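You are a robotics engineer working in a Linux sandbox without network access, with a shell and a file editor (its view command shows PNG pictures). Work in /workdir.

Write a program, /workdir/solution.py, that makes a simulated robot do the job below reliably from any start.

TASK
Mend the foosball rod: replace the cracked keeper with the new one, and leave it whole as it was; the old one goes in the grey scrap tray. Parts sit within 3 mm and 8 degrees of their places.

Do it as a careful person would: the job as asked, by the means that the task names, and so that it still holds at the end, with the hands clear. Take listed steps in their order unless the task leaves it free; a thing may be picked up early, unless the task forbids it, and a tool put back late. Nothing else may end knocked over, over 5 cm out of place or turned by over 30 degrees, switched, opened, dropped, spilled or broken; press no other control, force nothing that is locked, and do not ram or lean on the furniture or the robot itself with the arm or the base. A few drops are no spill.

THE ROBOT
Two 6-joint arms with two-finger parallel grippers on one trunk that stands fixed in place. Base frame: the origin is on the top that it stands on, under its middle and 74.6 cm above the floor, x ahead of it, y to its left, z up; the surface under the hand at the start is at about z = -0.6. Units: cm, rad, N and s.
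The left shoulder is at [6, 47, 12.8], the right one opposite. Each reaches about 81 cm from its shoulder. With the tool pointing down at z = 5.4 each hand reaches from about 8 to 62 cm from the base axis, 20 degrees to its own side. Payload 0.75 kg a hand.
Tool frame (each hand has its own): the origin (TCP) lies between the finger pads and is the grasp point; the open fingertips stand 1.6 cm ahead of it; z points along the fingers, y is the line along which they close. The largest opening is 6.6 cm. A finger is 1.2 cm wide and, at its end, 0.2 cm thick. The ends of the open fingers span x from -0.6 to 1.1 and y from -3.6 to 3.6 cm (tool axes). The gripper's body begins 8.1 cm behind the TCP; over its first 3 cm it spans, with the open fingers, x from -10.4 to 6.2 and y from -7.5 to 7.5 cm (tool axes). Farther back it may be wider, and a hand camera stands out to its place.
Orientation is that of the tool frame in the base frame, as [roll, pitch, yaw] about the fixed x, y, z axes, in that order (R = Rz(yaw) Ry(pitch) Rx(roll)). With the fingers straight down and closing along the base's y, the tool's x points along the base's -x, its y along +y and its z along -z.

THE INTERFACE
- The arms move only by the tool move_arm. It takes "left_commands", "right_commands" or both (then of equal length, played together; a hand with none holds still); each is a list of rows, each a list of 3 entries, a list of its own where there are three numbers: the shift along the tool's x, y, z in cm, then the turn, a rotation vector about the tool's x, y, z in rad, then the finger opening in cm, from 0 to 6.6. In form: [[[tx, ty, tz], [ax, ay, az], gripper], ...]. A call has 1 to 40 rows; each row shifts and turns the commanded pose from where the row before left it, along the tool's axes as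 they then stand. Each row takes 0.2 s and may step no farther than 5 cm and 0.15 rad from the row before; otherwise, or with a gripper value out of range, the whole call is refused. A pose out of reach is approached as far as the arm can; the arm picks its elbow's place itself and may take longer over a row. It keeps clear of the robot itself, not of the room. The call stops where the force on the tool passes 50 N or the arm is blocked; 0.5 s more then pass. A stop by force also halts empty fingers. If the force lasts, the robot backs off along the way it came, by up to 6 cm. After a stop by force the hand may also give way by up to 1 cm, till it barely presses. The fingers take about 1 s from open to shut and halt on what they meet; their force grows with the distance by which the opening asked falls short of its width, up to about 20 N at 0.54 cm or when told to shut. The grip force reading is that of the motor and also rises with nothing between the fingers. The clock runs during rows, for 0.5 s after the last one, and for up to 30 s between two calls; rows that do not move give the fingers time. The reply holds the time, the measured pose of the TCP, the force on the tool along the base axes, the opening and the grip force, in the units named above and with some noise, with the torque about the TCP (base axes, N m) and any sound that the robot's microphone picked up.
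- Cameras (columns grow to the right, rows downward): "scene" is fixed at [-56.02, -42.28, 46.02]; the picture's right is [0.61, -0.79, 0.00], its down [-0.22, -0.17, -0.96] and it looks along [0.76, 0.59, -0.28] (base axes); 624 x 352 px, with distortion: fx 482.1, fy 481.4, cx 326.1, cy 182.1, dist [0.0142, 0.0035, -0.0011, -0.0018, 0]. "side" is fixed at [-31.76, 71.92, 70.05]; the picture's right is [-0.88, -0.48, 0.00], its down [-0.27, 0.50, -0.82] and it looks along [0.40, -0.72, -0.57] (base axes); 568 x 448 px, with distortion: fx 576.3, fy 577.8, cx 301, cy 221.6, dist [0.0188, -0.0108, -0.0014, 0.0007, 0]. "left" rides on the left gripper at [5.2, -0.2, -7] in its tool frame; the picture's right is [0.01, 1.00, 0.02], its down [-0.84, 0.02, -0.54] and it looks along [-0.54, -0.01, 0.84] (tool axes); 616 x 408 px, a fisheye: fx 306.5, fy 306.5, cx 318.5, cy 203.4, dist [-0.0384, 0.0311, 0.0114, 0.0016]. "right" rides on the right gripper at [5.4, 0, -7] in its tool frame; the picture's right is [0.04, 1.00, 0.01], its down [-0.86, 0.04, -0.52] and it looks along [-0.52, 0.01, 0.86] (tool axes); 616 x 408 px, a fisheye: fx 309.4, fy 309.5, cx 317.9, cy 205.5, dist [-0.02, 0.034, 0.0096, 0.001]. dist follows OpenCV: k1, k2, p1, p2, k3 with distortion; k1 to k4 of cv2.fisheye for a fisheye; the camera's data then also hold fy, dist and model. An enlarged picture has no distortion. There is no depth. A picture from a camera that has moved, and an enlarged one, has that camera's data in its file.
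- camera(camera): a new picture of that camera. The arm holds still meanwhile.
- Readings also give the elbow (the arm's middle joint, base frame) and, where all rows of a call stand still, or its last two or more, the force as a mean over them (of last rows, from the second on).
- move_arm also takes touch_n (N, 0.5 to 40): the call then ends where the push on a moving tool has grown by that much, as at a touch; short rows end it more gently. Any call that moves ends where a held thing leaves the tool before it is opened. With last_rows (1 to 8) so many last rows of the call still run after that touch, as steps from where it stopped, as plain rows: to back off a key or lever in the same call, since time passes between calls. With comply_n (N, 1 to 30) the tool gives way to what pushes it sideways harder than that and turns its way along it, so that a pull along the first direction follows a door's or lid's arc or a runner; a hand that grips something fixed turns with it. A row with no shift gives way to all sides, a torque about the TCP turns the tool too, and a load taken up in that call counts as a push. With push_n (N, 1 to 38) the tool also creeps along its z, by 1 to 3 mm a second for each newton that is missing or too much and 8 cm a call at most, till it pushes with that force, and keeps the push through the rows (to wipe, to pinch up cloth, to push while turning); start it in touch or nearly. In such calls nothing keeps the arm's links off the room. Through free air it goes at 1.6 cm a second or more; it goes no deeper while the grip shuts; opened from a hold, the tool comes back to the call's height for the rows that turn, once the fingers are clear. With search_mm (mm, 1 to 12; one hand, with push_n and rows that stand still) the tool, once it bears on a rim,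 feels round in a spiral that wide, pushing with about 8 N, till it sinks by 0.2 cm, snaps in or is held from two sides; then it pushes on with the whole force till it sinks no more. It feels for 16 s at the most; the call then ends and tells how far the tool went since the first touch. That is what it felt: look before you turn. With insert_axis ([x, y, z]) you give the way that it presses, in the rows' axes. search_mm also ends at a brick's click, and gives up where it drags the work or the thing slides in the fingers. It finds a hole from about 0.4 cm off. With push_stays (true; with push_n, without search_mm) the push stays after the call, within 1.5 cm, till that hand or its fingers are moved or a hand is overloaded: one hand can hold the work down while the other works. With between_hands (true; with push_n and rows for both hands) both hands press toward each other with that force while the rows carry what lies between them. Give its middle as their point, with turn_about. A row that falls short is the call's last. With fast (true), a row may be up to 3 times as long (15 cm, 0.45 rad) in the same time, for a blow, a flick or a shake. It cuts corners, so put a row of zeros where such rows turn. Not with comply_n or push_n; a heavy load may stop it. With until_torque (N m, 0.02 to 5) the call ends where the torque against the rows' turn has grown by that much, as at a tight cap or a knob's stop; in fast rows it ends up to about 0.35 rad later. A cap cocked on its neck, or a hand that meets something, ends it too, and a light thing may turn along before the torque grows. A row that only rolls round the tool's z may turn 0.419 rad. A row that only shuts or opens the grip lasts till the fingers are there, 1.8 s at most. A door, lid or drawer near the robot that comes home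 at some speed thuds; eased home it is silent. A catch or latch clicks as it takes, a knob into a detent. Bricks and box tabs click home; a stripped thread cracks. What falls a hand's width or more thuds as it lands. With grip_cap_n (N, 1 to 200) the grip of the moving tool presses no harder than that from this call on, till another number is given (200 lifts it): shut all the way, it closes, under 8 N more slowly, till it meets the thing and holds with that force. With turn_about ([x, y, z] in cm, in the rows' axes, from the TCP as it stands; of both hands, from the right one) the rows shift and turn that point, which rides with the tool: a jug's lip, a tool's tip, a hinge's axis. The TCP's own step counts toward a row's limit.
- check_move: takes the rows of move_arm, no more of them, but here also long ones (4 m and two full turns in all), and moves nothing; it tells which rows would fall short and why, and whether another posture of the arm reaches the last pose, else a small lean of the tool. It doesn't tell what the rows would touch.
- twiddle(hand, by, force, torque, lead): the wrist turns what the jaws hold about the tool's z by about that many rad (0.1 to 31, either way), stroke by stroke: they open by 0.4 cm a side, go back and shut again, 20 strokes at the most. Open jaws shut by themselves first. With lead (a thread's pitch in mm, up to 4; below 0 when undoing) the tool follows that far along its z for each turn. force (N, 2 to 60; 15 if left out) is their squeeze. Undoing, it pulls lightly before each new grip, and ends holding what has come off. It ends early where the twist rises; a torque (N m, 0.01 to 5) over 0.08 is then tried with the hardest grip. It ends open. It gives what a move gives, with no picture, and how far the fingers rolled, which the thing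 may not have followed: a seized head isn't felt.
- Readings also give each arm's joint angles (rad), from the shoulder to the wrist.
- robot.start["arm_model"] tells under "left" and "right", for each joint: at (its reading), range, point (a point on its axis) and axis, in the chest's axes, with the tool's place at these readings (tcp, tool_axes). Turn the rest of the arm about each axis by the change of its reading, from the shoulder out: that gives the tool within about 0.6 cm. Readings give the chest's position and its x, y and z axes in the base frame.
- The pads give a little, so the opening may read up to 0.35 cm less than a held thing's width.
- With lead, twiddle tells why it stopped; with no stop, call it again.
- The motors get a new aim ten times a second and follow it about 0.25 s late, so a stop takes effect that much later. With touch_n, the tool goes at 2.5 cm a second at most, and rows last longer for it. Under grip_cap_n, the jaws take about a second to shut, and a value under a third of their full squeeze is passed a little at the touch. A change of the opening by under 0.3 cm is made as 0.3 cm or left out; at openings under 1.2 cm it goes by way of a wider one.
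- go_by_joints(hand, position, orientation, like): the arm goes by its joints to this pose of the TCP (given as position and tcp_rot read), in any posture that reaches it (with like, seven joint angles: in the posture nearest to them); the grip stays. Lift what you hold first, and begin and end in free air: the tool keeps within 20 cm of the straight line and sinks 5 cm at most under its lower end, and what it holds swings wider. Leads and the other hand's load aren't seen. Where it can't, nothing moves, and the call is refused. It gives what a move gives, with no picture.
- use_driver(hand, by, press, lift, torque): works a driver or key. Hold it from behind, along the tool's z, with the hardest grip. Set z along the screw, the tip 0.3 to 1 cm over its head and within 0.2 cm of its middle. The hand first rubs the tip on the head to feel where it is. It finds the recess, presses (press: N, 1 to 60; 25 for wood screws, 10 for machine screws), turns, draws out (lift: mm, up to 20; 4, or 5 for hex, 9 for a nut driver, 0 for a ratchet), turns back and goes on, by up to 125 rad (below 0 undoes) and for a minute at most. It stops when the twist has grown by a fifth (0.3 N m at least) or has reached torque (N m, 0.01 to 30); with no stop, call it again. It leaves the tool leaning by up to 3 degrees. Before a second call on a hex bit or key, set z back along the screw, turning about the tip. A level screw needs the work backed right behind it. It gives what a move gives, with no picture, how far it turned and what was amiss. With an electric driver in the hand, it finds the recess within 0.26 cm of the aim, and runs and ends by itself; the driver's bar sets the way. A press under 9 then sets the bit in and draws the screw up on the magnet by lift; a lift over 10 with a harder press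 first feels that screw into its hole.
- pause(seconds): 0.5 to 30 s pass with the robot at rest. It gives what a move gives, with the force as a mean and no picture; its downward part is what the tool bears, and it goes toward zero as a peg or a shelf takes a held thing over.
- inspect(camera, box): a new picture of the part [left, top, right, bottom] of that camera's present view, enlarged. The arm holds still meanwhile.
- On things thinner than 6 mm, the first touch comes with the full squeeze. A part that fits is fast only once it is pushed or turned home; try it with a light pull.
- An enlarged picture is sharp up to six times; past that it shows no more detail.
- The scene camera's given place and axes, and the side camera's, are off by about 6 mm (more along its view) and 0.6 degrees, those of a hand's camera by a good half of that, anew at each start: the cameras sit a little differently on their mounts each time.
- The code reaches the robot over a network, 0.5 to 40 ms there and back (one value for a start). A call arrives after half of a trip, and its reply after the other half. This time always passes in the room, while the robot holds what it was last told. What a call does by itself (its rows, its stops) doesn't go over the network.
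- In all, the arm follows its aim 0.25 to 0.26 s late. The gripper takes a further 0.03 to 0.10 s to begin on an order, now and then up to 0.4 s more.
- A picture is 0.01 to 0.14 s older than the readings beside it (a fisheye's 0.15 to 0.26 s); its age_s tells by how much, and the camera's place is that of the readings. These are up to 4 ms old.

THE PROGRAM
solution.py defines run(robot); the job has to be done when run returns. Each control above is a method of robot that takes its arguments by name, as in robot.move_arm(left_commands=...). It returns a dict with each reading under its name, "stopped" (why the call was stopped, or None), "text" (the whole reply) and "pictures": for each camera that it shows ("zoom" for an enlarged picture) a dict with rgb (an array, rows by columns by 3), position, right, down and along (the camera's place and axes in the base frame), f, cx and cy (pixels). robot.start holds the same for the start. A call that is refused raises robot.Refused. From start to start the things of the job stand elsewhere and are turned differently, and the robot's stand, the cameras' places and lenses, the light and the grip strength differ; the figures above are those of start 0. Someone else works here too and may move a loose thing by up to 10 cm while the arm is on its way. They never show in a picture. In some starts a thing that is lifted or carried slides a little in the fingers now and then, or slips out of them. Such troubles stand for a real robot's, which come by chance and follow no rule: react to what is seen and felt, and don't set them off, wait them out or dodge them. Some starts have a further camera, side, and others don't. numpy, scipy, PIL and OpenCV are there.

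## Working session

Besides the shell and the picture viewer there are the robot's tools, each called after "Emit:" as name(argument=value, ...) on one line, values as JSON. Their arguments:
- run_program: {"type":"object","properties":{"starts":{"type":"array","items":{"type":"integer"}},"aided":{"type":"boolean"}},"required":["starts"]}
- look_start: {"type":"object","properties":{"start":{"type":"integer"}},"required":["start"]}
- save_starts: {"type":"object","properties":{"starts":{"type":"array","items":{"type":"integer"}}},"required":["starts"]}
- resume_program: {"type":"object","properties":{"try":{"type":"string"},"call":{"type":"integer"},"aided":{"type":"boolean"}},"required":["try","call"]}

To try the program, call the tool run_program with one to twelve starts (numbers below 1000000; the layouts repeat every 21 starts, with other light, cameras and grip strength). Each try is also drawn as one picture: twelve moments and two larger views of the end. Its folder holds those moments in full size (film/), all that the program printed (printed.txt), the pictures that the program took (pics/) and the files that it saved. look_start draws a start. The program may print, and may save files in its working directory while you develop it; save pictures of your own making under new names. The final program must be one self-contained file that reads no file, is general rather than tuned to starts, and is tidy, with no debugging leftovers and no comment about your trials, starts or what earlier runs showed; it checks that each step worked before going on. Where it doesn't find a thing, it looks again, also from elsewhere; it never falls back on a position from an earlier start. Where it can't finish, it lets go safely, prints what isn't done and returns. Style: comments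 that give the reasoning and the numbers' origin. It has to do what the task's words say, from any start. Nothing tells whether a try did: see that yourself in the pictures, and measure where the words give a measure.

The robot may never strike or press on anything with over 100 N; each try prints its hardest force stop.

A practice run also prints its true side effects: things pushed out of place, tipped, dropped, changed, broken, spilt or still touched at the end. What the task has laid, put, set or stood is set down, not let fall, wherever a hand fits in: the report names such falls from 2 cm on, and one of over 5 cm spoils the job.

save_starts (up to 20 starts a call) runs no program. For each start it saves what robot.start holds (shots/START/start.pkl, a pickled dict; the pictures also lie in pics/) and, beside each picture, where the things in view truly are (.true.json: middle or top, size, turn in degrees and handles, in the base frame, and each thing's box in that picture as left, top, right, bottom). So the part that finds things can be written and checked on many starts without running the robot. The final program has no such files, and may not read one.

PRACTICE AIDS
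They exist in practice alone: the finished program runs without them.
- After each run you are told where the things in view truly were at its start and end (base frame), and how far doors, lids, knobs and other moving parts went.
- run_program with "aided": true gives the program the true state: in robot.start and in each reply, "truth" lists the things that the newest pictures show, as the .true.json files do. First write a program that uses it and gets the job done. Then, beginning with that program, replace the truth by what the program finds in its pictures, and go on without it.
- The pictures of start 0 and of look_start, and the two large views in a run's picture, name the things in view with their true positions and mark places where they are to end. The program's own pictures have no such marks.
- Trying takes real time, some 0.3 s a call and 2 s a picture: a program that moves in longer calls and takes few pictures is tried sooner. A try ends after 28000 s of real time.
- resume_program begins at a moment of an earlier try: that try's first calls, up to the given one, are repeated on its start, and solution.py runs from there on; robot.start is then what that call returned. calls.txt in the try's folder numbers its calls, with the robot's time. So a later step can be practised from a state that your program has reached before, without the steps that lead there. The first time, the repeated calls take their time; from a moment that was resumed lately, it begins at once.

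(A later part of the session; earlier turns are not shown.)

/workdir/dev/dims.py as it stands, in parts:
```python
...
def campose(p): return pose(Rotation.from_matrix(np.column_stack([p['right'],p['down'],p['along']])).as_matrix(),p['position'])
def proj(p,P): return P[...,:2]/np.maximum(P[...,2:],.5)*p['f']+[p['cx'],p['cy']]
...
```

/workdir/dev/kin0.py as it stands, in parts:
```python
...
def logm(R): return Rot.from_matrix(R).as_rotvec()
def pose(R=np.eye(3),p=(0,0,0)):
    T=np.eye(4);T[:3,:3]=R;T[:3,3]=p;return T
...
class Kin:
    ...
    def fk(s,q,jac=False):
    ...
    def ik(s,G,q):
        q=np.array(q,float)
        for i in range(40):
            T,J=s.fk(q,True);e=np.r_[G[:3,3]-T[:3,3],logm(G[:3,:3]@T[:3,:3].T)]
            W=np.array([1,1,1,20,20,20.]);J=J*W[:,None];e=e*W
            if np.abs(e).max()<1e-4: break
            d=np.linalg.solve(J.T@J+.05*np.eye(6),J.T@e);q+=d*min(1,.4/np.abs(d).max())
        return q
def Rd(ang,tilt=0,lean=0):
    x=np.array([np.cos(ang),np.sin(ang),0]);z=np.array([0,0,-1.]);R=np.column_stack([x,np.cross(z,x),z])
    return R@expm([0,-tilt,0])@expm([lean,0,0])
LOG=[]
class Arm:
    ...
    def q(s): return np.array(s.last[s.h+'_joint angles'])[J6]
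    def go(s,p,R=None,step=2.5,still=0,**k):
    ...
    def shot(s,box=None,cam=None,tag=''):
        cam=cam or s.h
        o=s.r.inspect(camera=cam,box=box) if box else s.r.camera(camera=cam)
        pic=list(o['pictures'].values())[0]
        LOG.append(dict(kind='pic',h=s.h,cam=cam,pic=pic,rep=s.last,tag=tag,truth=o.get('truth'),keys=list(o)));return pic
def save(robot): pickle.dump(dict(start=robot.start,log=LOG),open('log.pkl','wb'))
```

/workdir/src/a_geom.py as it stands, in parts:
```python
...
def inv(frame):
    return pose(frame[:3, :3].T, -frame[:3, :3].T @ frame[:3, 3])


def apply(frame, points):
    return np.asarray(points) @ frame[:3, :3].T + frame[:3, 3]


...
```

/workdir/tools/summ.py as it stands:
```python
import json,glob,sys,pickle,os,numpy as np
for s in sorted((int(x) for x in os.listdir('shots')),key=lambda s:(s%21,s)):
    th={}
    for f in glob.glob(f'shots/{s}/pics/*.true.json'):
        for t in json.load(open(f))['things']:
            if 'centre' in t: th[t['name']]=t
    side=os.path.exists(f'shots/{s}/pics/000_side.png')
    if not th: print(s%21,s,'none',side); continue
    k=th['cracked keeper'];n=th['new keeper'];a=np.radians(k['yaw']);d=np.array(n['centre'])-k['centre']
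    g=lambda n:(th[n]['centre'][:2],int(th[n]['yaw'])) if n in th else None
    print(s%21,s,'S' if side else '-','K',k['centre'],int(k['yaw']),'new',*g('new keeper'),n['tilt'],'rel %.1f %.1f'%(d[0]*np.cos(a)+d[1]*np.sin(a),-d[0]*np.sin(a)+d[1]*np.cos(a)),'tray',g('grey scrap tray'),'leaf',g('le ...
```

```bash
cd /workdir; cat dev/kin0.py; cat dev/dims.py; cat dev/dims.json; cat solution.py
```

```text
import numpy as np, pickle
from scipy.spatial.transform import Rotation as Rot
def expm(w): return Rot.from_rotvec(w).as_matrix()
def logm(R): return Rot.from_matrix(R).as_rotvec()
def pose(R=np.eye(3),p=(0,0,0)):
    T=np.eye(4);T[:3,:3]=R;T[:3,3]=p;return T
J6=[0,1,3,4,5,6]
class Kin:
    def __init__(s,start,h):
        m=start['arm_model'][h];c=np.array([0,0,12.8])
        s.at=np.array(m['at'])[J6];s.P=np.array(m['point'])[J6]+c;s.A=np.array(m['axis'])[J6];s.A/=np.linalg.norm(s.A,axis=1)[:,None]
        s.rng=np.array(m['range'])[J6]
        s.T0=pose(Rot.from_matrix(np.array(m['tool_axes']).T).as_matrix(),np.array(m['tcp'])+c)
    def fk(s,q,jac=False):
        T=np.eye(4);P=[];A=[];Rs=expm(s.A*(q-s.at)[:,None])
        for i in range(6):
            P.append(T[:3,:3]@s.P[i]+T[:3,3]);A.append(T[:3,:3]@s.A[i])
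            T=T@pose(Rs[i],s.P[i]-Rs[i]@s.P[i])
        T=T@s.T0
        if not jac: return T
        A=np.array(A);P=np.array(P);s.lastP=P;s.lastA=A
        return T,np.vstack([np.cross(A,T[:3,3]-P).T,A.T])
    def ik(s,G,q):
        q=np.array(q,float)
        for i in range(40):
            T,J=s.fk(q,True);e=np.r_[G[:3,3]-T[:3,3],logm(G[:3,:3]@T[:3,:3].T)]
            W=np.array([1,1,1,20,20,20.]);J=J*W[:,None];e=e*W
            if np.abs(e).max()<1e-4: break
            d=np.linalg.solve(J.T@J+.05*np.eye(6),J.T@e);q+=d*min(1,.4/np.abs(d).max())
        return q
def Rd(ang,tilt=0,lean=0):
    x=np.array([np.cos(ang),np.sin(ang),0]);z=np.array([0,0,-1.]);R=np.column_stack([x,np.cross(z,x),z])
    return R@expm([0,-tilt,0])@expm([lean,0,0])
LOG=[]
class Arm:
    def __init__(s,robot,h):
        s.r=robot;s.h=h;s.last=robot.start;T=s.read();s.p,s.R=T[:3,3],T[:3,:3];s.g=6.6;s.k=Kin(robot.start,h)
    def read(s):
        return pose(Rot.from_euler('xyz',s.last[s.h+'_tcp_rot']).as_matrix(),s.last[s.h+'_position'])
    def q(s): return np.array(s.last[s.h+'_joint angles'])[J6]
    def go(s,p,R=None,step=2.5,still=0,**k):
        R=s.R if R is None else R;p=np.array(p,float)
        w=logm(s.R.T@R);n=int(max(1,np.ceil(np.linalg.norm(p-s.p)/step),np.ceil(np.linalg.norm(w)/.13)))
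        rows=[];Rc=s.R
        for i in range(n):
            rows.append([list(Rc.T@(p-s.p)/n),list(w/n),s.g]);Rc=Rc@expm(w/n)
        rows+=[[[0,0,0],[0,0,0],s.g]]*still
        s.last=s.r.move_arm(**{s.h+'_commands':rows},**k);s.p,s.R=p,R
        qc=s.k.ik(pose(R,p),s.q())
        print(s.h[0],p.round(1),'err',(s.read()[:3,3]-p).round(2),'dq',((qc-s.q())*1e3).round(0),'F',s.last[s.h+'_wrist_force'],s.last['stopped'])
        LOG.append(dict(kind='move',h=s.h,cmd=pose(R,p),qc=qc,rep=s.last))
        return s.last
    def shot(s,box=None,cam=None,tag=''):
        cam=cam or s.h
        o=s.r.inspect(camera=cam,box=box) if box else s.r.camera(camera=cam)
        pic=list(o['pictures'].values())[0]
        LOG.append(dict(kind='pic',h=s.h,cam=cam,pic=pic,rep=s.last,tag=tag,truth=o.get('truth'),keys=list(o)));return pic
def save(robot): pickle.dump(dict(start=robot.start,log=LOG),open('log.pkl','wb'))
import sys;sys.path[:0]=['/workdir/src','/workdir/dev']
from a_geom import *
import json,os
D=dict(tx=1.8,ty=1.4,tz0=-2.75,tz1=1.75,tb=.3,nr=.75,hz=3.2,hr=1.25,sx=1.45,sy=1.1,sz0=-4.5,sz1=-2.95,sb=.2,lx=.6,lr=.55,fx=1.3,fy=1.0,fz0=-8.65,fz1=-7.3,fb=.2,bore=.92,hole=.45,
 pr=.95,py0=-3.15,py1=-1.45,pb=.15,
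 cr=1.45,cx0=-4.5,cx1=-1.85,cb=.2,rr=.8,
 br=1.6,bx0=10.85,bx1=14.25,bb0=.2,bb1=.3,
 mx=-12,plx=5,ply=5,plz0=-10,plz1=-9.4,plb=.15,colx=1.8,coly=1.8,colb=.25,kx=2.2,ky=2.4,kz0=-1.8,kz1=-.1,kz2=.1,kz3=1.7,kb=.25,boltx=3.7,bolty=3.7,boltr=.6)
D.update(tbc=.3,sbc=.3,fbc=.25,plbc=.3,colbc=.3,kbc=.3,padx=4.9,plz2=-9.85)
if os.path.exists('/workdir/dev/dims.json'): D.update(json.load(open('/workdir/dev/dims.json')))
def keeper(d,col):
    g=type('g',(),d)
    return Shape([block((-g.tx,g.tx),(-g.ty,g.ty),(g.tz0,g.tz1),col,g.tbc,g.tb),turned(Z,[(g.tz1,g.nr),(2.6,g.nr)],col),ball((0,0,g.hz),g.hr,col),
      block((-g.sx,g.sx),(-g.sy,g.sy),(g.sz0,g.sz1),'white',g.sbc,g.sb),*[turned(Z,[(g.fz1,g.lr),(g.sz0,g.lr)],col,24,(s*g.lx,0,0)) for s in (-1,1)],
      block((-g.fx,g.fx),(-g.fy,g.fy),(g.fz0,g.fz1),'black',g.fbc,g.fb)],
      [rim(ring(X,s*g.tx,g.bore),s*X) for s in (-1,1)]+[rim(ring(Y,s*g.ty,g.hole),s*Y) for s in (-1,1)])
def pin(d):
    g=type('g',(),d)
    return Shape([turned(Y,[(g.py0,g.pr-g.pb),(g.py0+g.pb,g.pr),(g.py1-g.pb,g.pr),(g.py1,g.pr-g.pb)],'yellow',8)])
def bumper(d):
    g=type('g',(),d)
    return Shape([turned(X,[(g.bx0,g.br-g.bb0),(g.bx0+g.bb0,g.br),(g.bx1-g.bb1,g.br),(g.bx1,g.br-g.bb1)],'black')])
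def stand(d):
    g=type('g',(),d);m=g.mx
    return Shape([turned(X,[(g.cx0,g.cr-g.cb),(g.cx0+g.cb,g.cr),(g.cx1-g.cb,g.cr),(g.cx1,g.cr-g.cb)],'black'),block((m-g.padx,m+g.padx),(-g.padx,g.padx),(g.plz0,g.plz2),None),turned(X,[(-24,g.rr),(13,g.rr)],'steel'),
      block((m-g.plx,m+g.plx),(-g.ply,g.ply),(g.plz2,g.plz1),'blue',g.plbc,g.plb),block((m-g.colx,m+g.colx),(-g.coly,g.coly),(g.plz1-.3,g.kz0+.3),'blue',g.colbc,g.colb),
      block((m-g.kx,m+g.kx),(-g.ky,g.ky),(g.kz0,g.kz1),'blue',g.kbc,g.kb),block((m-g.kx,m+g.kx),(-g.ky,g.ky),(g.kz2,g.kz3),'blue',g.kbc,g.kb)])
def campose(p): return pose(Rotation.from_matrix(np.column_stack([p['right'],p['down'],p['along']])).as_matrix(),p['position'])
def proj(p,P): return P[...,:2]/np.maximum(P[...,2:],.5)*p['f']+[p['cx'],p['cy']]
def outline(p,C,bodies,gap=4):
    """bodies: list of (shape,T). returns dict arrays"""
    out=[]
    for b,(sh,T) in enumerate(bodies):
        if not len(sh.edges): continue
        M=inv(C)@T;eye=inv(M)[:3,3];E=sh.edges;to=eye-E[:,0]
        f1=(to*E[:,2]).sum(1)>0;f2=(to*E[:,3]).sum(1)>0
        idx=np.nonzero((f1!=f2)|(f1&f2&sh.sharp))[0]
        A,B=apply(M,E[idx,0]),apply(M,E[idx,1])
        L=np.minimum(length(proj(p,A)-proj(p,B)),900);cum=np.cumsum(L);s=np.arange(gap/2,cum[-1],gap);k=np.searchsorted(cum,s);t=(cum[k]-s)/L[k]
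        P=A[k]+(B-A)[k]*t[:,None];uv=proj(p,P);d=unit(proj(p,P+unit(B-A)[k]*.01)-uv);n=d[:,::-1]*[1,-1]
        n*=np.sign(((uv-proj(p,P+.01*unit(apply(M,sh.middles[idx[k]])-P)))*n).sum(1))[:,None]
        H,W=p['rgb'].shape[:2];ok=(P[:,2]>1)&(uv[:,0]>3)&(uv[:,0]<W-4)&(uv[:,1]>3)&(uv[:,1]<H-4)
        out.append(dict(b=np.full(ok.sum(),b),e=idx[k][ok],t=t[ok],P=P[ok],uv=uv[ok],n=n[ok],sil=(f1!=f2)[idx[k]][ok],col=sh.colours[idx[k]][ok]))
    o={k:np.concatenate([x[k] for x in out]) for k in out[0]}
    dist=length(o['P']);ok=np.ones(len(dist),bool)
    for sh,T in bodies:
        M=inv(T)@C;rays=unit(o['P'])@M[:3,:3].T
        for s in sh.solids: ok&=s.entry(M[:3,3],rays)>dist-.02
    return {k:v[ok] for k,v in o.items()}
def draw(p,o,scale=1):
    im=cv2.resize(p['rgb'][:,:,::-1],None,fx=scale,fy=scale,interpolation=cv2.INTER_CUBIC)
    for u,s in zip(o['uv'],o['sil']):
        a=np.round((u+.5)*scale-.5).astype(int);im[a[1],a[0]]=(0,255,0) if s else (255,255,0)
    return im
def cands(img,o,L):
    s=np.arange(-L-1,L+1.01,.5);t=o['n'][:,::-1]*[1,-1]
    prof=0
    for a in (-1,0,1):
        g=(o['uv'][:,None]+a*t[:,None]+s[None,:,None]*o['n'][:,None]).astype(np.float32)
        prof=prof+cv2.remap(img,g[...,0],g[...,1],cv2.INTER_LINEAR,borderMode=cv2.BORDER_REPLICATE)/3
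    G=length(prof[:,2:]-prof[:,:-2]);s=s[1:-1]
    pk=(G[:,1:-1]>=G[:,2:])&(G[:,1:-1]>G[:,:-2]);den=G[:,2:]+G[:,:-2]-2*G[:,1:-1]
    pos=s[1:-1]+np.where(pk,.25*(G[:,:-2]-G[:,2:])/np.minimum(den,-1e-6),0)
    g=G[:,1:-1];return pos,pk*g**2/(g**2+12**2)
def shiftsearch(p,o,R):
    img=cv2.GaussianBlur(p['rgb'].astype(np.float32),(0,0),1);gx=cv2.Sobel(img,-1,1,0)/8;gy=cv2.Sobel(img,-1,0,1)/8
    maps=[]
    for k in range(8):
        c,s=np.cos(k*np.pi/8),np.sin(k*np.pi/8);a=length(gx*c+gy*s);b=length(gy*c-gx*s);m=a**2/(a**2+9*b**2+100)
        maps.append(np.pad(cv2.GaussianBlur(cv2.dilate(m,np.ones((5,5))),(0,0),2),R+60))
    maps=np.array(maps);sel=o['sil']&(o['col']!='steel');uv=o['uv'][sel][::2];n=o['n'][sel][::2];k=np.round(np.arctan2(n[:,1],n[:,0])/(np.pi/8)).astype(int)%8
    best=(-1,);c=uv.mean(0)
    for sc in (.94,.97,1,1.03,1.06):
      for an in np.radians([-6,-4,-2,0,2,4,6]):
        A=sc*np.array([[np.cos(an),-np.sin(an)],[np.sin(an),np.cos(an)]]);w=np.round((uv-c)@A.T+c).astype(int)+60
        S=0
        for (x,y),kk in zip(w,k):
            m=maps[kk,max(y,0):y+2*R+1:2,max(x,0):x+2*R+1:2]
            if m.shape==(R+1,R+1): S=S+m
        j=np.unravel_index(S.argmax(),S.shape)
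        if S.max()>best[0]: best=(S.max(),A,np.array([j[1],j[0]])*2-R)
    return (o['uv']-c)@best[1].T+c+best[2]-o['uv']
def jac(p,P):
    z=P[:,2];Jp=np.zeros((len(P),2,3));Jp[:,0,0]=Jp[:,1,1]=p['f']/z;Jp[:,:,2]=-p['f']*P[:,:2]/z[:,None]**2
    return np.concatenate([Jp,np.cross(P[:,None],Jp)],2)
def fitcam(p,C,bodies,R=50,prior=(.6,.06),coarse=True):
    W0=np.diag([prior[0]**-2]*3+[prior[1]**-2]*3);C0=C
    if coarse:
        o=outline(p,C,bodies);d=shiftsearch(p,o,R);J=-jac(p,o['P']).reshape(-1,6);C=nudged(C,np.linalg.solve(J.T@J/len(J)+W0,J.T@d.ravel()/len(J)))
    img=cv2.GaussianBlur(p['rgb'].astype(np.float32),(0,0),.7)
    for L in ((12,8,5,3) if coarse else (4,3)):
        o=outline(p,C,bodies);pos,w=cands(img,o,L);J=-np.einsum('ni,nij->nj',o['n'],jac(p,o['P']));x=np.zeros(6)
        ws=np.where(o['sil'],1,.5)*np.where(o['col']=='steel',.2,1)
        for sg in np.geomspace(L/2,L/4,6):
            r=pos-(J@x)[:,None];k=w*np.exp(-r**2/2/sg**2);k/=k.sum(1,keepdims=True)+.1;k*=ws[:,None]/sg**2/5
            x=np.linalg.solve(J.T@(J*k.sum(1)[:,None])+W0,J.T@(k*pos).sum(1)-W0@offset(C0,C))
        C=nudged(C,x)
    return C,((w*(np.abs(r)<1.2)).max(1)>.2)[o['sil']].mean()
from scipy.spatial import cKDTree
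def dvert(make,d,keys):
    """d(edge ends)/d(param): dict key->array (E,2,3)"""
    s0=make(d);out={}
    for k in keys:
        e=dict(d);e[k]+=1e-3;s1=make(e)
        if s1.corners.shape==s0.corners.shape and np.allclose(s1.corners,s0.corners,atol=1e-9,rtol=0): continue
        dd,j=cKDTree(s1.corners).query(np.round(s0.edges[:,:2],9));g=(s1.corners[j]-s0.edges[:,:2])/1e-3
        r=s0.colours=='rim';g[r]=0;out[k]=g
    r=s0.colours=='rim'
    if r.any():
      for k in keys:
        e=dict(d);e[k]+=1e-3;s1=make(e);g=(s1.edges[s1.colours=='rim',:2]-s0.edges[r,:2])/1e-3
        if np.abs(g).max()>0: out.setdefault(k,np.zeros((len(r),2,3)))[r]=g
    return s0,out
def bundle(views,makes,d,keys,Ls,nfree=0,prior=.5,hook=None):
    """views: dict(p,C,bodies=[(makename,T,freeidx or None)]); free body poses shared"""
    for L in Ls:
        S={n:dvert(m,d,keys) for n,m in makes.items()};n=len(keys)+6*nfree;H=np.eye(n)/prior**2;g=np.zeros(n);keep=[];qs=[]
        for v in views:
            p,C=v['p'],v['C'];B=[(S[nm][0],T) for nm,T,_ in v['bodies']];o=outline(p,C,B)
            img=cv2.GaussianBlur(p['rgb'].astype(np.float32),(0,0),.7);pos,w=cands(img,o,L)
            sg=L/3;k=w*np.exp(-pos**2/2/sg**2);k/=k.sum(1,keepdims=True)+.1;qs.append(((w*(np.abs(pos)<1.2)).max(1)>.2)[o['sil']].mean())
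            k*=(np.where(o['sil'],1,.5)*np.where(o['col']=='steel',.2,1))[:,None]/sg**2/5;W=k.sum(1);y=(k*pos).sum(1)
            Jn=np.einsum('ni,nij->nj',o['n'],jac(p,o['P']));Jc=-Jn;Jd=np.zeros((len(W),n))
            for b,(nm,T,fi) in enumerate(v['bodies']):
                m=o['b']==b;M=inv(C)@T
                for kk,G in S[nm][1].items():
                    e=G[o['e'][m]];t=o['t'][m][:,None];Jd[m,keys.index(kk)]=(((e[:,0]*(1-t)+e[:,1]*t)@M[:3,:3].T)*Jn[m,:3]).sum(1)
                if fi is not None and fi>=0: Jd[m,len(keys)+6*fi:len(keys)+6*fi+6]=Jn[m]@adjoint(M)
            pr=v.get('prior',(.6,.06));W0=np.diag([pr[0]**-2]*3+[pr[1]**-2]*3)
            A=np.linalg.inv(Jc.T@(Jc*W[:,None])+W0);Bm=Jc.T@(Jd*W[:,None]);gc=Jc.T@y-W0@offset(v.get('C0',campose(p)),C)
            H+=Jd.T@(Jd*W[:,None])-Bm.T@A@Bm;g+=Jd.T@y-Bm.T@A@gc;keep.append((A,Bm,gc))
        x=np.linalg.solve(H,g)*1.5
        for v,(A,Bm,gc),q in zip(views,keep,qs):
            v['C']=nudged(v['C'],A@(gc*1.5-Bm@x));v['q']=q;v['cov']=A
            v['bodies']=[(nm,T if fi is None else nudged(T,x[len(keys)+6*fi:len(keys)+6*fi+6]),fi) for nm,T,fi in v['bodies']]
        for i,kk in enumerate(keys): d[kk]+=x[i]
        print(L,'q',np.mean(qs).round(3),np.min(qs).round(3),'max step',np.abs(x).max().round(3),flush=True)
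def finger0(s,gap,col=None):
    return Solid([[x,s*(gap/2+y),z] for z,w,t in ((1.7,.85,.4),(-4.3,3.2,2.4),(-8,3.2,2.4)) for x in (-w,w) for y in (-.25,t)],col)
def tool(rep,h): return pose(Rotation.from_euler('xyz',rep[h+'_tcp_rot']).as_matrix(),rep[h+'_position'])
{"tx": 1.800599959207727, "ty": 1.4016811625913816, "tz0": -2.647026003817941, "tz1": 1.951837458465025, "tb": 0.3051113138118436, "nr": 0.5863221446428599, "hz": 3.3360331074812386, "hr": 1.1410913638311473, "sx": 1.4029590528592273, "sy": 1.0496369423852658, "sz0": -4.600974101174226, "sz1": -2.6960807798734887, "sb": 0.2426078122401959, "lx": 0.5415450727683635, "lr": 0.6190025302915487, "fx": 1.195255719934087, "fy": 0.9927973295765748, "fz0": -8.654422877194255, "fz1": -7.246296232389188, "fb": 0.20348958637876594, "bore": 0.8361573148247523, "hole": 0.42992396423376017, "pr": 0.9520176599639937, "py0": -3.1161785929569685, "py1": -1.5309462827818408, "pb": 0.1118978972884093, "cr": 1.4888090346095875, "cx0": -4.600093115220184, "cx1": -1.8273939173270484, "cb": 0.20528276584425129, "rr": 0.7793513224614995, "br": 1.5907015906499251, "bx0": 10.875800219969925, "bx1": 14.25, "bb0": 0.02385918372983533, "bb1": 0.25636043626061117, "mx": -14.667204457029241, "plx": 5.191256621835399, "ply": 5.010119795278381, "plz0": -10, "plz1": -9.183259335765733, "plb": 0.2, "colx": 1.8488441460832057, "coly": 1.772988787803498, "colb": 0.29689529845579715, "kx": 2.174017876291582, "ky": 2.598188855502613, "kz0": -1.950055499667877, "kz1": -0.10426216826389151, "kz2": 0.10129711832623196, "kz3": 1.9472107329013506, "kb": 0.3006952541353614, "boltx": 3.7, "bolty": 3.7, "boltr": 0.6, "tbc": 0.30319115813340436, "sbc": 0.30075041926111173, "fbc": 0.19332628566875393, "plbc": 0.3, "colbc": 0.2912776666417722, "kbc": 0.30163856566697417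, "padx": 4.9, "plz2": -9.55979309740922}import sys;sys.path.insert(0,'/workdir/dev')
from kin0 import *
def proj(p, X):
    d=np.array(X)-np.array(p['position'])
    c=np.array([d@np.array(p['right']),d@np.array(p['down']),d@np.array(p['along'])])
    return p['cx']+p['f']*c[0]/c[2], p['cy']+p['f']*c[1]/c[2], c[2]
def run(robot):
    T={t['name']:t for t in robot.start['truth'] if 'centre' in t}
    K=np.array(T['cracked keeper']['centre'])+[0,0,2.1];yaw=np.radians(T['cracked keeper']['yaw']);u=np.array([np.cos(yaw),np.sin(yaw),0]);Z=np.array([0,0,1.]);v=np.cross(Z,u)
    R=Arm(robot,'right');L=Arm(robot,'left')
    L.go([L.p[0],L.p[1],32]);L.go([22,30,32]);R.go([R.p[0],R.p[1],32]);R.go([22,-28,32])
    for cam in ['scene','side']:
        p=robot.start['pictures'][cam];H,W=p['rgb'].shape[:2]
        for X,r in [(K-3*u-3*Z,13),(T['new keeper']['centre'],9)]:
            a,b,z=proj(p,X);k=r*p['f']/z
            R.shot([int(max(0,a-k)),int(max(0,b-k)),int(min(W,a+k)),int(min(H,b+k))],cam,'fixed')
    box=[148,35,488,375]
    R.go(K+u*10+Z*16,Rd(yaw),still=2);R.shot(box,tag='cal');R.shot(tag='fish')
    R.go(K+u*4+Z*12-2*v,Rd(yaw-1.2),still=2);R.shot(box,tag='cal')
    R.go([18,-28,25])
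    L.go(K-u*7+Z*16-2*v,Rd(yaw-1.57),still=2);L.shot(box,tag='cal')
    L.go([8,20,20],Rd(np.pi,-.4),still=2);L.shot(box,tag='tray');L.shot(tag='fish')
    rng=np.random.default_rng(0);p0=np.array([14,-18,20.]);R.go(p0);print('FINE')
    for i in range(12):
        R.go(p0+rng.uniform(-1,1,3)*(1.5 if i<6 else .5))
        R.go(R.p);R.go(R.p,still=10)
    save(robot)
```

View /workdir/start0/pics/000_scene.png

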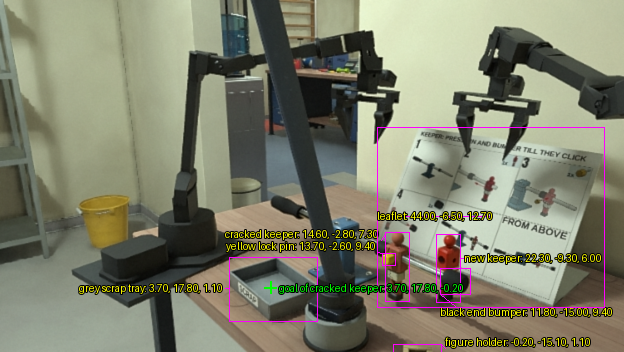

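```bash
cd /workdir; cat tools/mont.py; ls runs/006_start0 runs/006_start0/pics; python3 tools/summ.py | head -40
```

```text
import sys,cv2,numpy as np,os
out=sys.argv[1]; n=int(sys.argv[2]); fs=sys.argv[3:]
ims=[cv2.imread(f) for f in fs]
H=max(i.shape[0] for i in ims);W=max(i.shape[1] for i in ims)
r=(len(ims)+n-1)//n
M=np.zeros((r*H,n*W,3),np.uint8)
for k,i in enumerate(ims):
    i=i.copy(); cv2.putText(i,os.path.basename(fs[k])[:-4],(3,14),0,0.5,(0,255,255),1)
    M[k//n*H:k//n*H+i.shape[0],k%n*W:k%n*W+i.shape[1]]=i
cv2.imwrite(out,M)
runs/006_start0:
calls.txt
film
film.png
log.pkl
pics
printed.txt
solution.py

runs/006_start0/pics:
000_left.json
000_left.png
000_right.json
000_right.png
000_scene.json
000_scene.png
000_side.json
000_side.png
006_zoom.json
006_zoom.png
007_zoom.json
007_zoom.png
008_zoom.json
008_zoom.png
009_zoom.json
009_zoom.png
011_zoom.json
011_zoom.png
012_right.json
012_right.png
015_zoom.json
015_zoom.png
019_zoom.json
019_zoom.png
021_zoom.json
021_zoom.png
022_left.json
022_left.png
0 0 S K [14.6, -2.8, 7.3] -103 new [22.3, -9.3] -18 0 rel 4.6 9.0 tray ([3.7, 17.8], -105) leaf ([44.0, -6.5], -98)
0 21 S K [14.6, -2.8, 7.3] -103 new [22.3, -9.3] -18 0 rel 4.6 9.0 tray ([3.7, 17.8], -105) leaf ([44.0, -6.5], -98)
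0 42 S K [14.6, -2.8, 7.3] -103 new [22.3, -9.3] -18 0 rel 4.6 9.0 tray ([3.7, 17.8], -105) leaf ([44.0, -6.5], -98)
0 63 S K [14.6, -2.8, 7.3] -103 new [22.3, -9.3] -18 0 rel 4.6 9.0 tray ([3.7, 17.8], -105) leaf ([44.0, -6.6], -98)
1 1 none True
1 22 none True
2 2 S K [19.4, 0.1, 7.2] -92 new [13.2, -19.6] 48 0 rel 19.9 -5.5 tray ([5.2, 18.3], -89) leaf ([40.5, 7.0], -111)
2 23 S K [19.4, 0.1, 7.2] -92 new [13.2, -19.6] 48 0 rel 19.9 -5.5 tray ([5.2, 18.3], -89) leaf ([40.5, 7.0], -111)
3 3 S K [14.6, 0.0, 7.8] -100 new [17.3, -14.1] 101 0 rel 13.4 5.1 tray ([0.8, 19.6], -96) leaf ([37.3, -9.9], -93)
3 24 S K [14.6, 0.0, 7.8] -100 new [17.3, -14.1] 101 0 rel 13.4 5.1 tray ([0.8, 19.6], -96) leaf ([37.3, -10.0], -93)
4 4 S K [20.6, -1.1, 7.3] -94 new [23.7, -7.5] -54 0 rel 6.2 3.5 tray ([9.0, 17.2], -95) leaf ([41.2, 8.8], -95)
4 25 S K [20.6, -1.1, 7.3] -94 new [23.7, -7.5] -54 0 rel 6.2 3.5 tray ([9.0, 17.2], -95) leaf ([41.2, 8.8], -95)
4 46 S K [20.6, -1.1, 7.3] -94 new [23.7, -7.5] -54 0 rel 6.2 3.5 tray ([9.0, 17.2], -95) leaf ([41.2, 8.8], -95)
4 67 S K [20.6, -1.1, 7.3] -94 new [23.7, -7.5] -54 0 rel 6.2 3.5 tray ([9.0, 17.2], -95) leaf ([41.2, 8.8], -95)
5 5 S K [12.0, -2.1, 7.6] -102 new [19.1, -16.0] 85 0 rel 12.1 9.8 tray ([1.9, 18.6], -121) leaf ([39.4, -4.8], -115)
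5 26 S K [12.0, -2.1, 7.6] -102 new [19.1, -16.0] 85 0 rel 12.1 9.8 tray ([1.9, 18.6], -121) leaf ([39.4, -4.8], -115)
6 6 S K [18.0, -1.4, 7.7] -92 new [26.3, -10.4] -112 0 rel 8.7 8.6 tray ([2.9, 17.1], -103) leaf ([45.3, 5.5], -88)
6 27 S K [18.0, -1.4, 7.7] -92 new [26.3, -10.4] -112 0 rel 8.7 8.6 tray ([2.9, 17.1], -103) leaf ([45.3, 5.5], -88)
7 7 S K [15.8, 0.2, 7.0] -94 new [5.3, -19.8] -25 0 rel 20.7 -9.1 tray ([2.0, 19.5], -90) leaf ([39.7, -2.9], -82)
7 28 S K [15.8, 0.2, 7.0] -94 new [5.3, -19.8] -25 0 rel 20.7 -9.1 tray ([2.0, 19.5], -90) leaf ([39.7, -2.9], -82)
8 8 S K [10.9, -1.1, 7.5] -104 new [-0.3, -19.8] 76 0 rel 20.9 -6.3 tray ([-0.4, 20.3], -94) leaf ([32.0, -9.0], -88)
8 29 S K [10.9, -1.1, 7.5] -104 new [-0.3, -19.8] 76 0 rel 20.9 -6.3 tray ([-0.4, 20.3], -94) leaf ([32.0, -9.1], -88)
9 9 S K [18.4, -2.0, 6.9] -98 new [9.5, -0.3] -7 0 rel -0.4 -9.0 tray ([3.4, 17.1], -99) leaf ([41.7, -9.2], -80)
9 30 S K [18.4, -2.0, 6.9] -98 new [9.5, -0.4] -7 0 rel -0.3 -9.0 tray ([3.4, 17.1], -99) leaf ([41.7, -9.2], -80)
9 51 S K [18.4, -2.0, 6.9] -98 new [9.5, -0.3] -7 0 rel -0.4 -9.0 tray ([3.4, 17.1], -99) leaf ([41.7, -9.2], -80)
10 10 S K [12.9, -5.5, 7.0] -97 new [11.7, -24.4] -17 0 rel 18.9 1.1 tray None leaf ([30.9, -2.9], -104)
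10 31 S K [12.9, -5.5, 7.0] -97 new [11.7, -24.4] -17 0 rel 18.9 1.1 tray None leaf None
10 52 S K [12.9, -5.5, 7.0] -97 new [11.7, -24.4] -17 0 rel 18.9 1.1 tray None leaf ([30.9, -2.9], -104)
11 11 none True
11 32 none True
12 12 S K [9.4, -2.4, 7.1] -104 new [11.9, -20.7] -77 0 rel 17.2 6.9 tray ([0.2, 17.8], -97) leaf ([36.4, -11.6], -111)
12 33 S K [9.4, -2.4, 7.1] -104 new [11.9, -20.7] -77 0 rel 17.2 6.9 tray ([0.2, 17.8], -97) leaf ([36.4, -11.6], -111)
12 54 S K [9.4, -2.4, 7.1] -104 new [11.9, -20.7] -77 0 rel 17.2 6.9 tray ([0.2, 17.8], -97) leaf ([36.4, -11.6], -111)
13 13 S K [12.8, -1.5, 7.3] -99 new [22.0, -4.3] -19 0 rel 1.3 9.5 tray ([0.1, 18.4], -95) leaf ([40.6, -11.0], -103)
14 14 S K [17.5, -1.6, 7.7] -94 new [22.5, -13.7] -59 0 rel 11.7 5.8 tray ([2.4, 18.6], -105) leaf ([43.6, 4.6], -85)
15 15 S K [19.0, -1.5, 7.2] -94 new [26.6, -12.2] 6 0 rel 10.1 8.3 tray ([4.9, 17.3], -93) leaf ([50.1, 7.6], -88)
16 16 S K [13.3, -3.3, 7.7] -97 new [5.1, -22.0] 22 0 rel 19.6 -5.9 tray ([1.1, 16.7], -95) leaf ([39.0, -8.3], -98)
17 17 S K [10.8, -0.8, 7.0] -100 new [20.3, 0.2] 94 0 rel -2.6 9.2 tray None leaf ([38.3, 1.4], -97)
18 18 S K [19.7, -0.4, 7.4] -89 new [26.8, -0.7] 169 0 rel 0.4 7.1 tray ([3.7, 17.4], -99) leaf ([45.6, 7.5], -97)
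19 19 S K [16.5, -5.9, 7.1] -100 new [8.8, -20.1] -81 0 rel 15.3 -5.1 tray ([4.0, 14.8], -98) leaf ([43.0, 1.8], -80)
```

```bash
cd /workdir; python3 - <<'E'
import pickle,cv2,numpy as np,sys
sys.path[:0]=['dev','src']
from dims import *
tiles=[]
for s in [0,2,4,5,6,8,9,10,12,14,16,19]:
    d=pickle.load(open(f'runs/006_start{s}/log.pkl','rb'))
    T={t['name']:t for t in d['start']['truth'] if 'centre' in t}
    n=T['new keeper'];ps=[l['pic'] for l in d['log'] if l['kind']=='pic' and l['tag']=='fixed']
    for p in (ps[1],ps[3]):
        C=campose(p);P=apply(inv(C),n['centre']);u=proj(p,P);k=p['f']/P[2]
        M=np.array([[1,0,0],[0,1,0]],float)*(13/k);M[:,2]=np.array([50,100])-u*13/k
        im=cv2.warpAffine(p['rgb'][:,:,::-1].copy(),M,(100,200),flags=cv2.INTER_AREA)
        e=C[:3,3]-n['centre'];a=(np.degrees(np.arctan2(e[1],e[0]))-n['yaw']+180)%360-180
        cv2.putText(im,f'{s}:{a:.0f}',(2,12),0,.45,(255,255,0),1);tiles.append(im)
cv2.imwrite('pics/m.png',np.vstack([np.hstack(tiles[:12]),np.hstack(tiles[12:])]))
E
ls runs/002_start15/pics runs/004_start15/pics | grep png | tr '\n' ' '; ls pics
```

```text
000_left.png 000_right.png 000_scene.png 000_side.png 001_zoom.png 002_zoom.png 003_zoom.png 004_zoom.png 005_zoom.png 006_zoom.png 007_zoom.png 008_zoom.png 000_left.png 000_right.png 000_scene.png 000_side.png 006_right.png 008_right.png 009_zoom.png 010_zoom.png 011_zoom.png a.png
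b.png
f0.png
f1.png
f2.png
f3.png
f36.png
f38.png
f7.png
f8.png
m.png
m_scene_0.png
m_scene_9.png
m_side_0.png
m_side_9.png
```

View /workdir/pics/m.png

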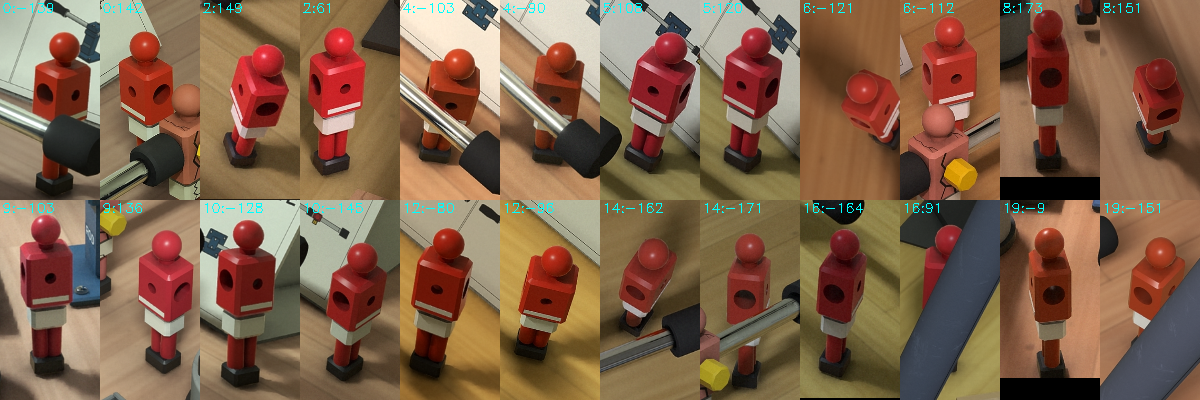

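```bash
cd /workdir; python3 - <<'E'
import pickle,cv2,numpy as np,sys,json
sys.path[:0]=['dev','src']
from dims import *
tiles=[]
for s in [0,3,5,8,12,13,17,26,33]:
    d=pickle.load(open(f'shots/{s}/start.pkl','rb'))
    import glob
    f=glob.glob(f'shots/{s}/**/*scene*.true.json',recursive=True)
    t=json.load(open(f[0]))
    t=t if isinstance(t,list) else t.get('things',t)
    b=[x for x in t if x['name']=='leaflet']
    if not b: continue
    b=b[0]['box'];im=d['pictures']['scene']['rgb'][max(0,int(b[1])):int(b[3]),max(0,int(b[0])):int(b[2]),::-1]
    tiles.append(cv2.resize(im,(400,300),interpolation=cv2.INTER_CUBIC))
while len(tiles)%3: tiles.append(tiles[0]*0)
cv2.imwrite('pics/m.png',np.vstack([np.hstack(tiles[i:i+3]) for i in range(0,len(tiles),3)]))
E
```

```text
(no output)
```

View /workdir/pics/m.png

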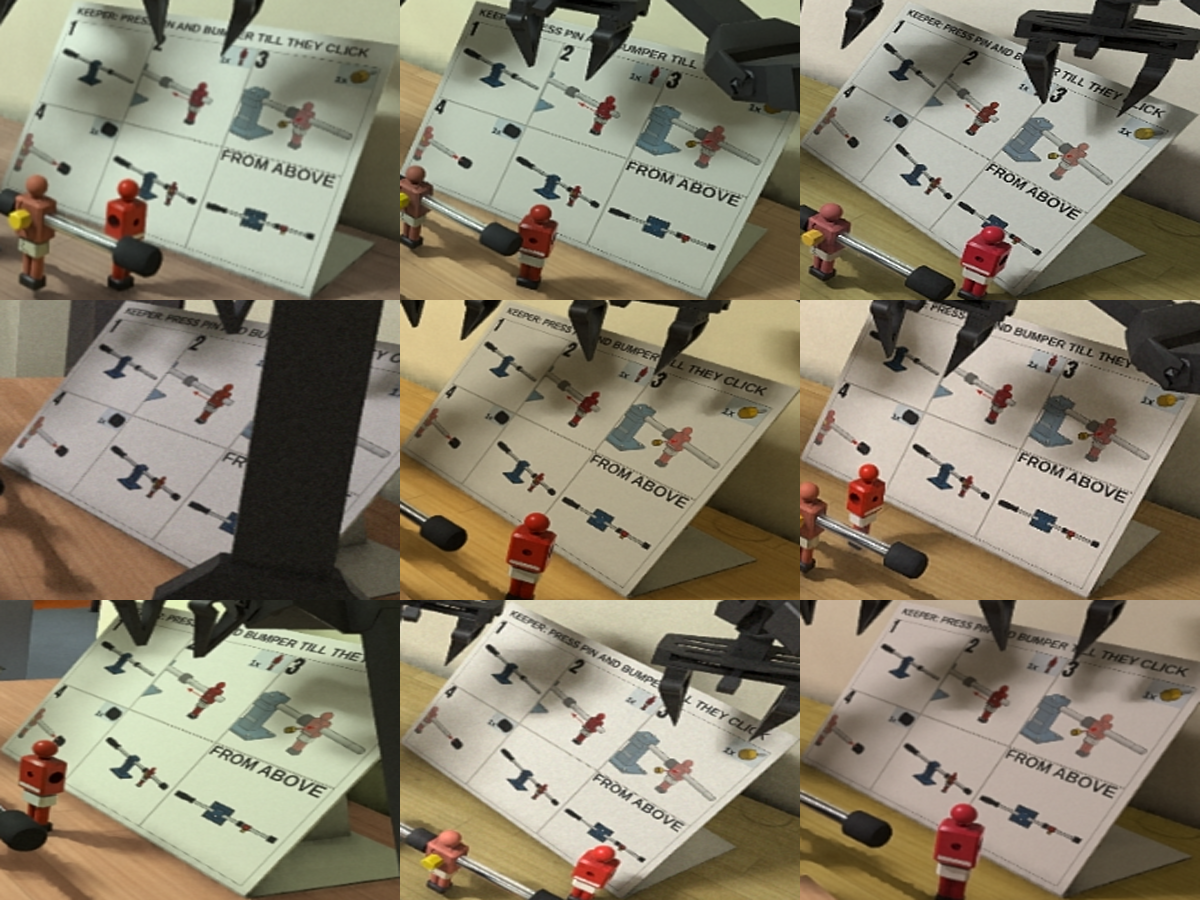

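```bash
cd /workdir; cat > solution.py <<'E'
import sys;sys.path.insert(0,'/workdir/dev')
from kin0 import *
def proj(p, X):
    d=np.array(X)-np.array(p['position'])
    c=np.array([d@np.array(p['right']),d@np.array(p['down']),d@np.array(p['along'])])
    return p['cx']+p['f']*c[0]/c[2], p['cy']+p['f']*c[1]/c[2], c[2]
def run(robot):
    R=Arm(robot,'right');L=Arm(robot,'left')
    import builtins,kin0;kin0.print=lambda *a:0
    def zoom(X,r,tag,A):
      for cam in ['scene','side']:
        p=robot.start['pictures'][cam];H,W=p['rgb'].shape[:2]
        a,b,z=proj(p,X);k=r*p['f']/z
        try: A.shot([int(max(0,a-k)),int(max(0,b-k)),int(min(W,a+k)),int(min(H,b+k))],cam,tag)
        except robot.Refused as e: print(e)
    zoom([0,0,15],22,'mast',R)
    L.go([20,14,26],Rd(np.pi/2,1.2),still=2)
    for az in (0,.8,1.57):
        R.go([18,-18,16],Rd(az),still=2);zoom([18,-18,27],14,'grip',R);R.shot([148,5,488,345],'left','grip')
    q0=R.k.ik(pose(R.R,R.p),R.q());amp=np.array([10,30,25,20,12,12])*1e-3
    LOG.append(dict(kind='mark'))
    for s in list(np.arange(0,1,.125))+list(np.arange(1,-1,-.125))+list(np.arange(-1,1,.125))+[1,-1,1,-1,1,3,-3,3,-3,0]:
        T=R.k.fk(q0+amp*s);R.go(T[:3,3],T[:3,:3],still=2)
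    for x in (12,10,8,6,4,2):
        G=pose(Rd(np.pi/2),[x,0,12]);D=np.linalg.inv(pose(R.R,R.p))@G
        print(x,robot.check_move(right_commands=[[list(D[:3,3]),list(logm(D[:3,:3])),6.6]])['text'][:200])
    save(robot)
E
```

```text
(no output)
```

Emit:
run_program(starts=[13,18], aided=true)

```text
start 13: the program ran to its end; ended at 74 s after 71 calls; force stops 0; side effects: none; picture: runs/007_start13/film.png
truly, at the start (base frame, cm): new keeper middle [22.0, -4.3, 6.0], turned -19.0 degrees; yellow lock pin middle [11.8, -1.3, 9.4], turned -99.0 degrees; black end bumper middle [10.9, -13.9, 9.4], turned 81.0 degrees; cracked keeper middle [12.8, -1.5, 7.3], turned -99.0 degrees; grey scrap tray top [0.1, 18.4, -0.1], turned -95.0 degrees; leaflet middle [40.6, -11.0, 12.7], turned -103.0 degrees; grey scrap tray middle [0.1, 18.4, 1.3], turned -95.0 degrees; figure holder middle [-4.8, -11.8, 1.1], turned -101.0 degrees
truly, at the end (base frame, cm): new keeper middle [22.0, -4.3, 6.0], turned -19.0 degrees; yellow lock pin middle [11.8, -1.3, 9.4], turned -99.0 degrees; black end bumper middle [10.9, -13.9, 9.4], turned 81.0 degrees; cracked keeper middle [12.8, -1.5, 7.3], turned -99.0 degrees; grey scrap tray top [0.1, 18.4, -0.1], turned -95.0 degrees; leaflet middle [40.6, -11.0, 12.7], turned -103.0 degrees; figure holder middle [-4.8, -11.8, 1.1], turned -101.0 degrees; grey scrap tray middle [0.1, 18.4, 1.3], turned -95.0 degrees
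12 every row is in reach
10 every row is in reach
8 every row is in reach
6 every row is in reach
4 every row is in reach
2 every row is in reach

start 18: the program ran to its end; ended at 73 s after 71 calls; force stops 0; side effects: none; picture: runs/007_start18/film.png
truly, at the start (base frame, cm): new keeper middle [26.8, -0.7, 6.1], turned 169.0 degrees; yellow lock pin middle [18.8, -0.4, 9.5], turned -89.0 degrees; black end bumper middle [20.0, -13.0, 9.5], turned 91.0 degrees; cracked keeper middle [19.7, -0.4, 7.4], turned -89.0 degrees; grey scrap tray top [3.7, 17.4, -0.1], turned -99.0 degrees; leaflet middle [45.6, 7.5, 12.8], turned -97.0 degrees; figure holder middle [5.1, -17.9, 1.2], turned -66.0 degrees; grey scrap tray middle [3.7, 17.4, 1.2], turned -99.0 degrees
truly, at the end (base frame, cm): new keeper middle [26.8, -0.7, 6.1], turned 169.0 degrees; yellow lock pin middle [18.8, -0.4, 9.5], turned -89.0 degrees; black end bumper middle [20.0, -13.0, 9.5], turned 91.0 degrees; cracked keeper middle [19.7, -0.4, 7.4], turned -89.0 degrees; grey scrap tray top [3.7, 17.4, -0.1], turned -99.0 degrees; figure holder middle [5.1, -17.9, 1.2], turned -66.0 degrees; grey scrap tray middle [3.7, 17.4, 1.2], turned -99.0 degrees; leaflet middle [45.6, 7.5, 12.8], turned -97.0 degrees
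12 every row is in reach
10 every row is in reach
8 every row is in reach
6 every row is in reach
4 every row is in reach
2 every row is in reach
```

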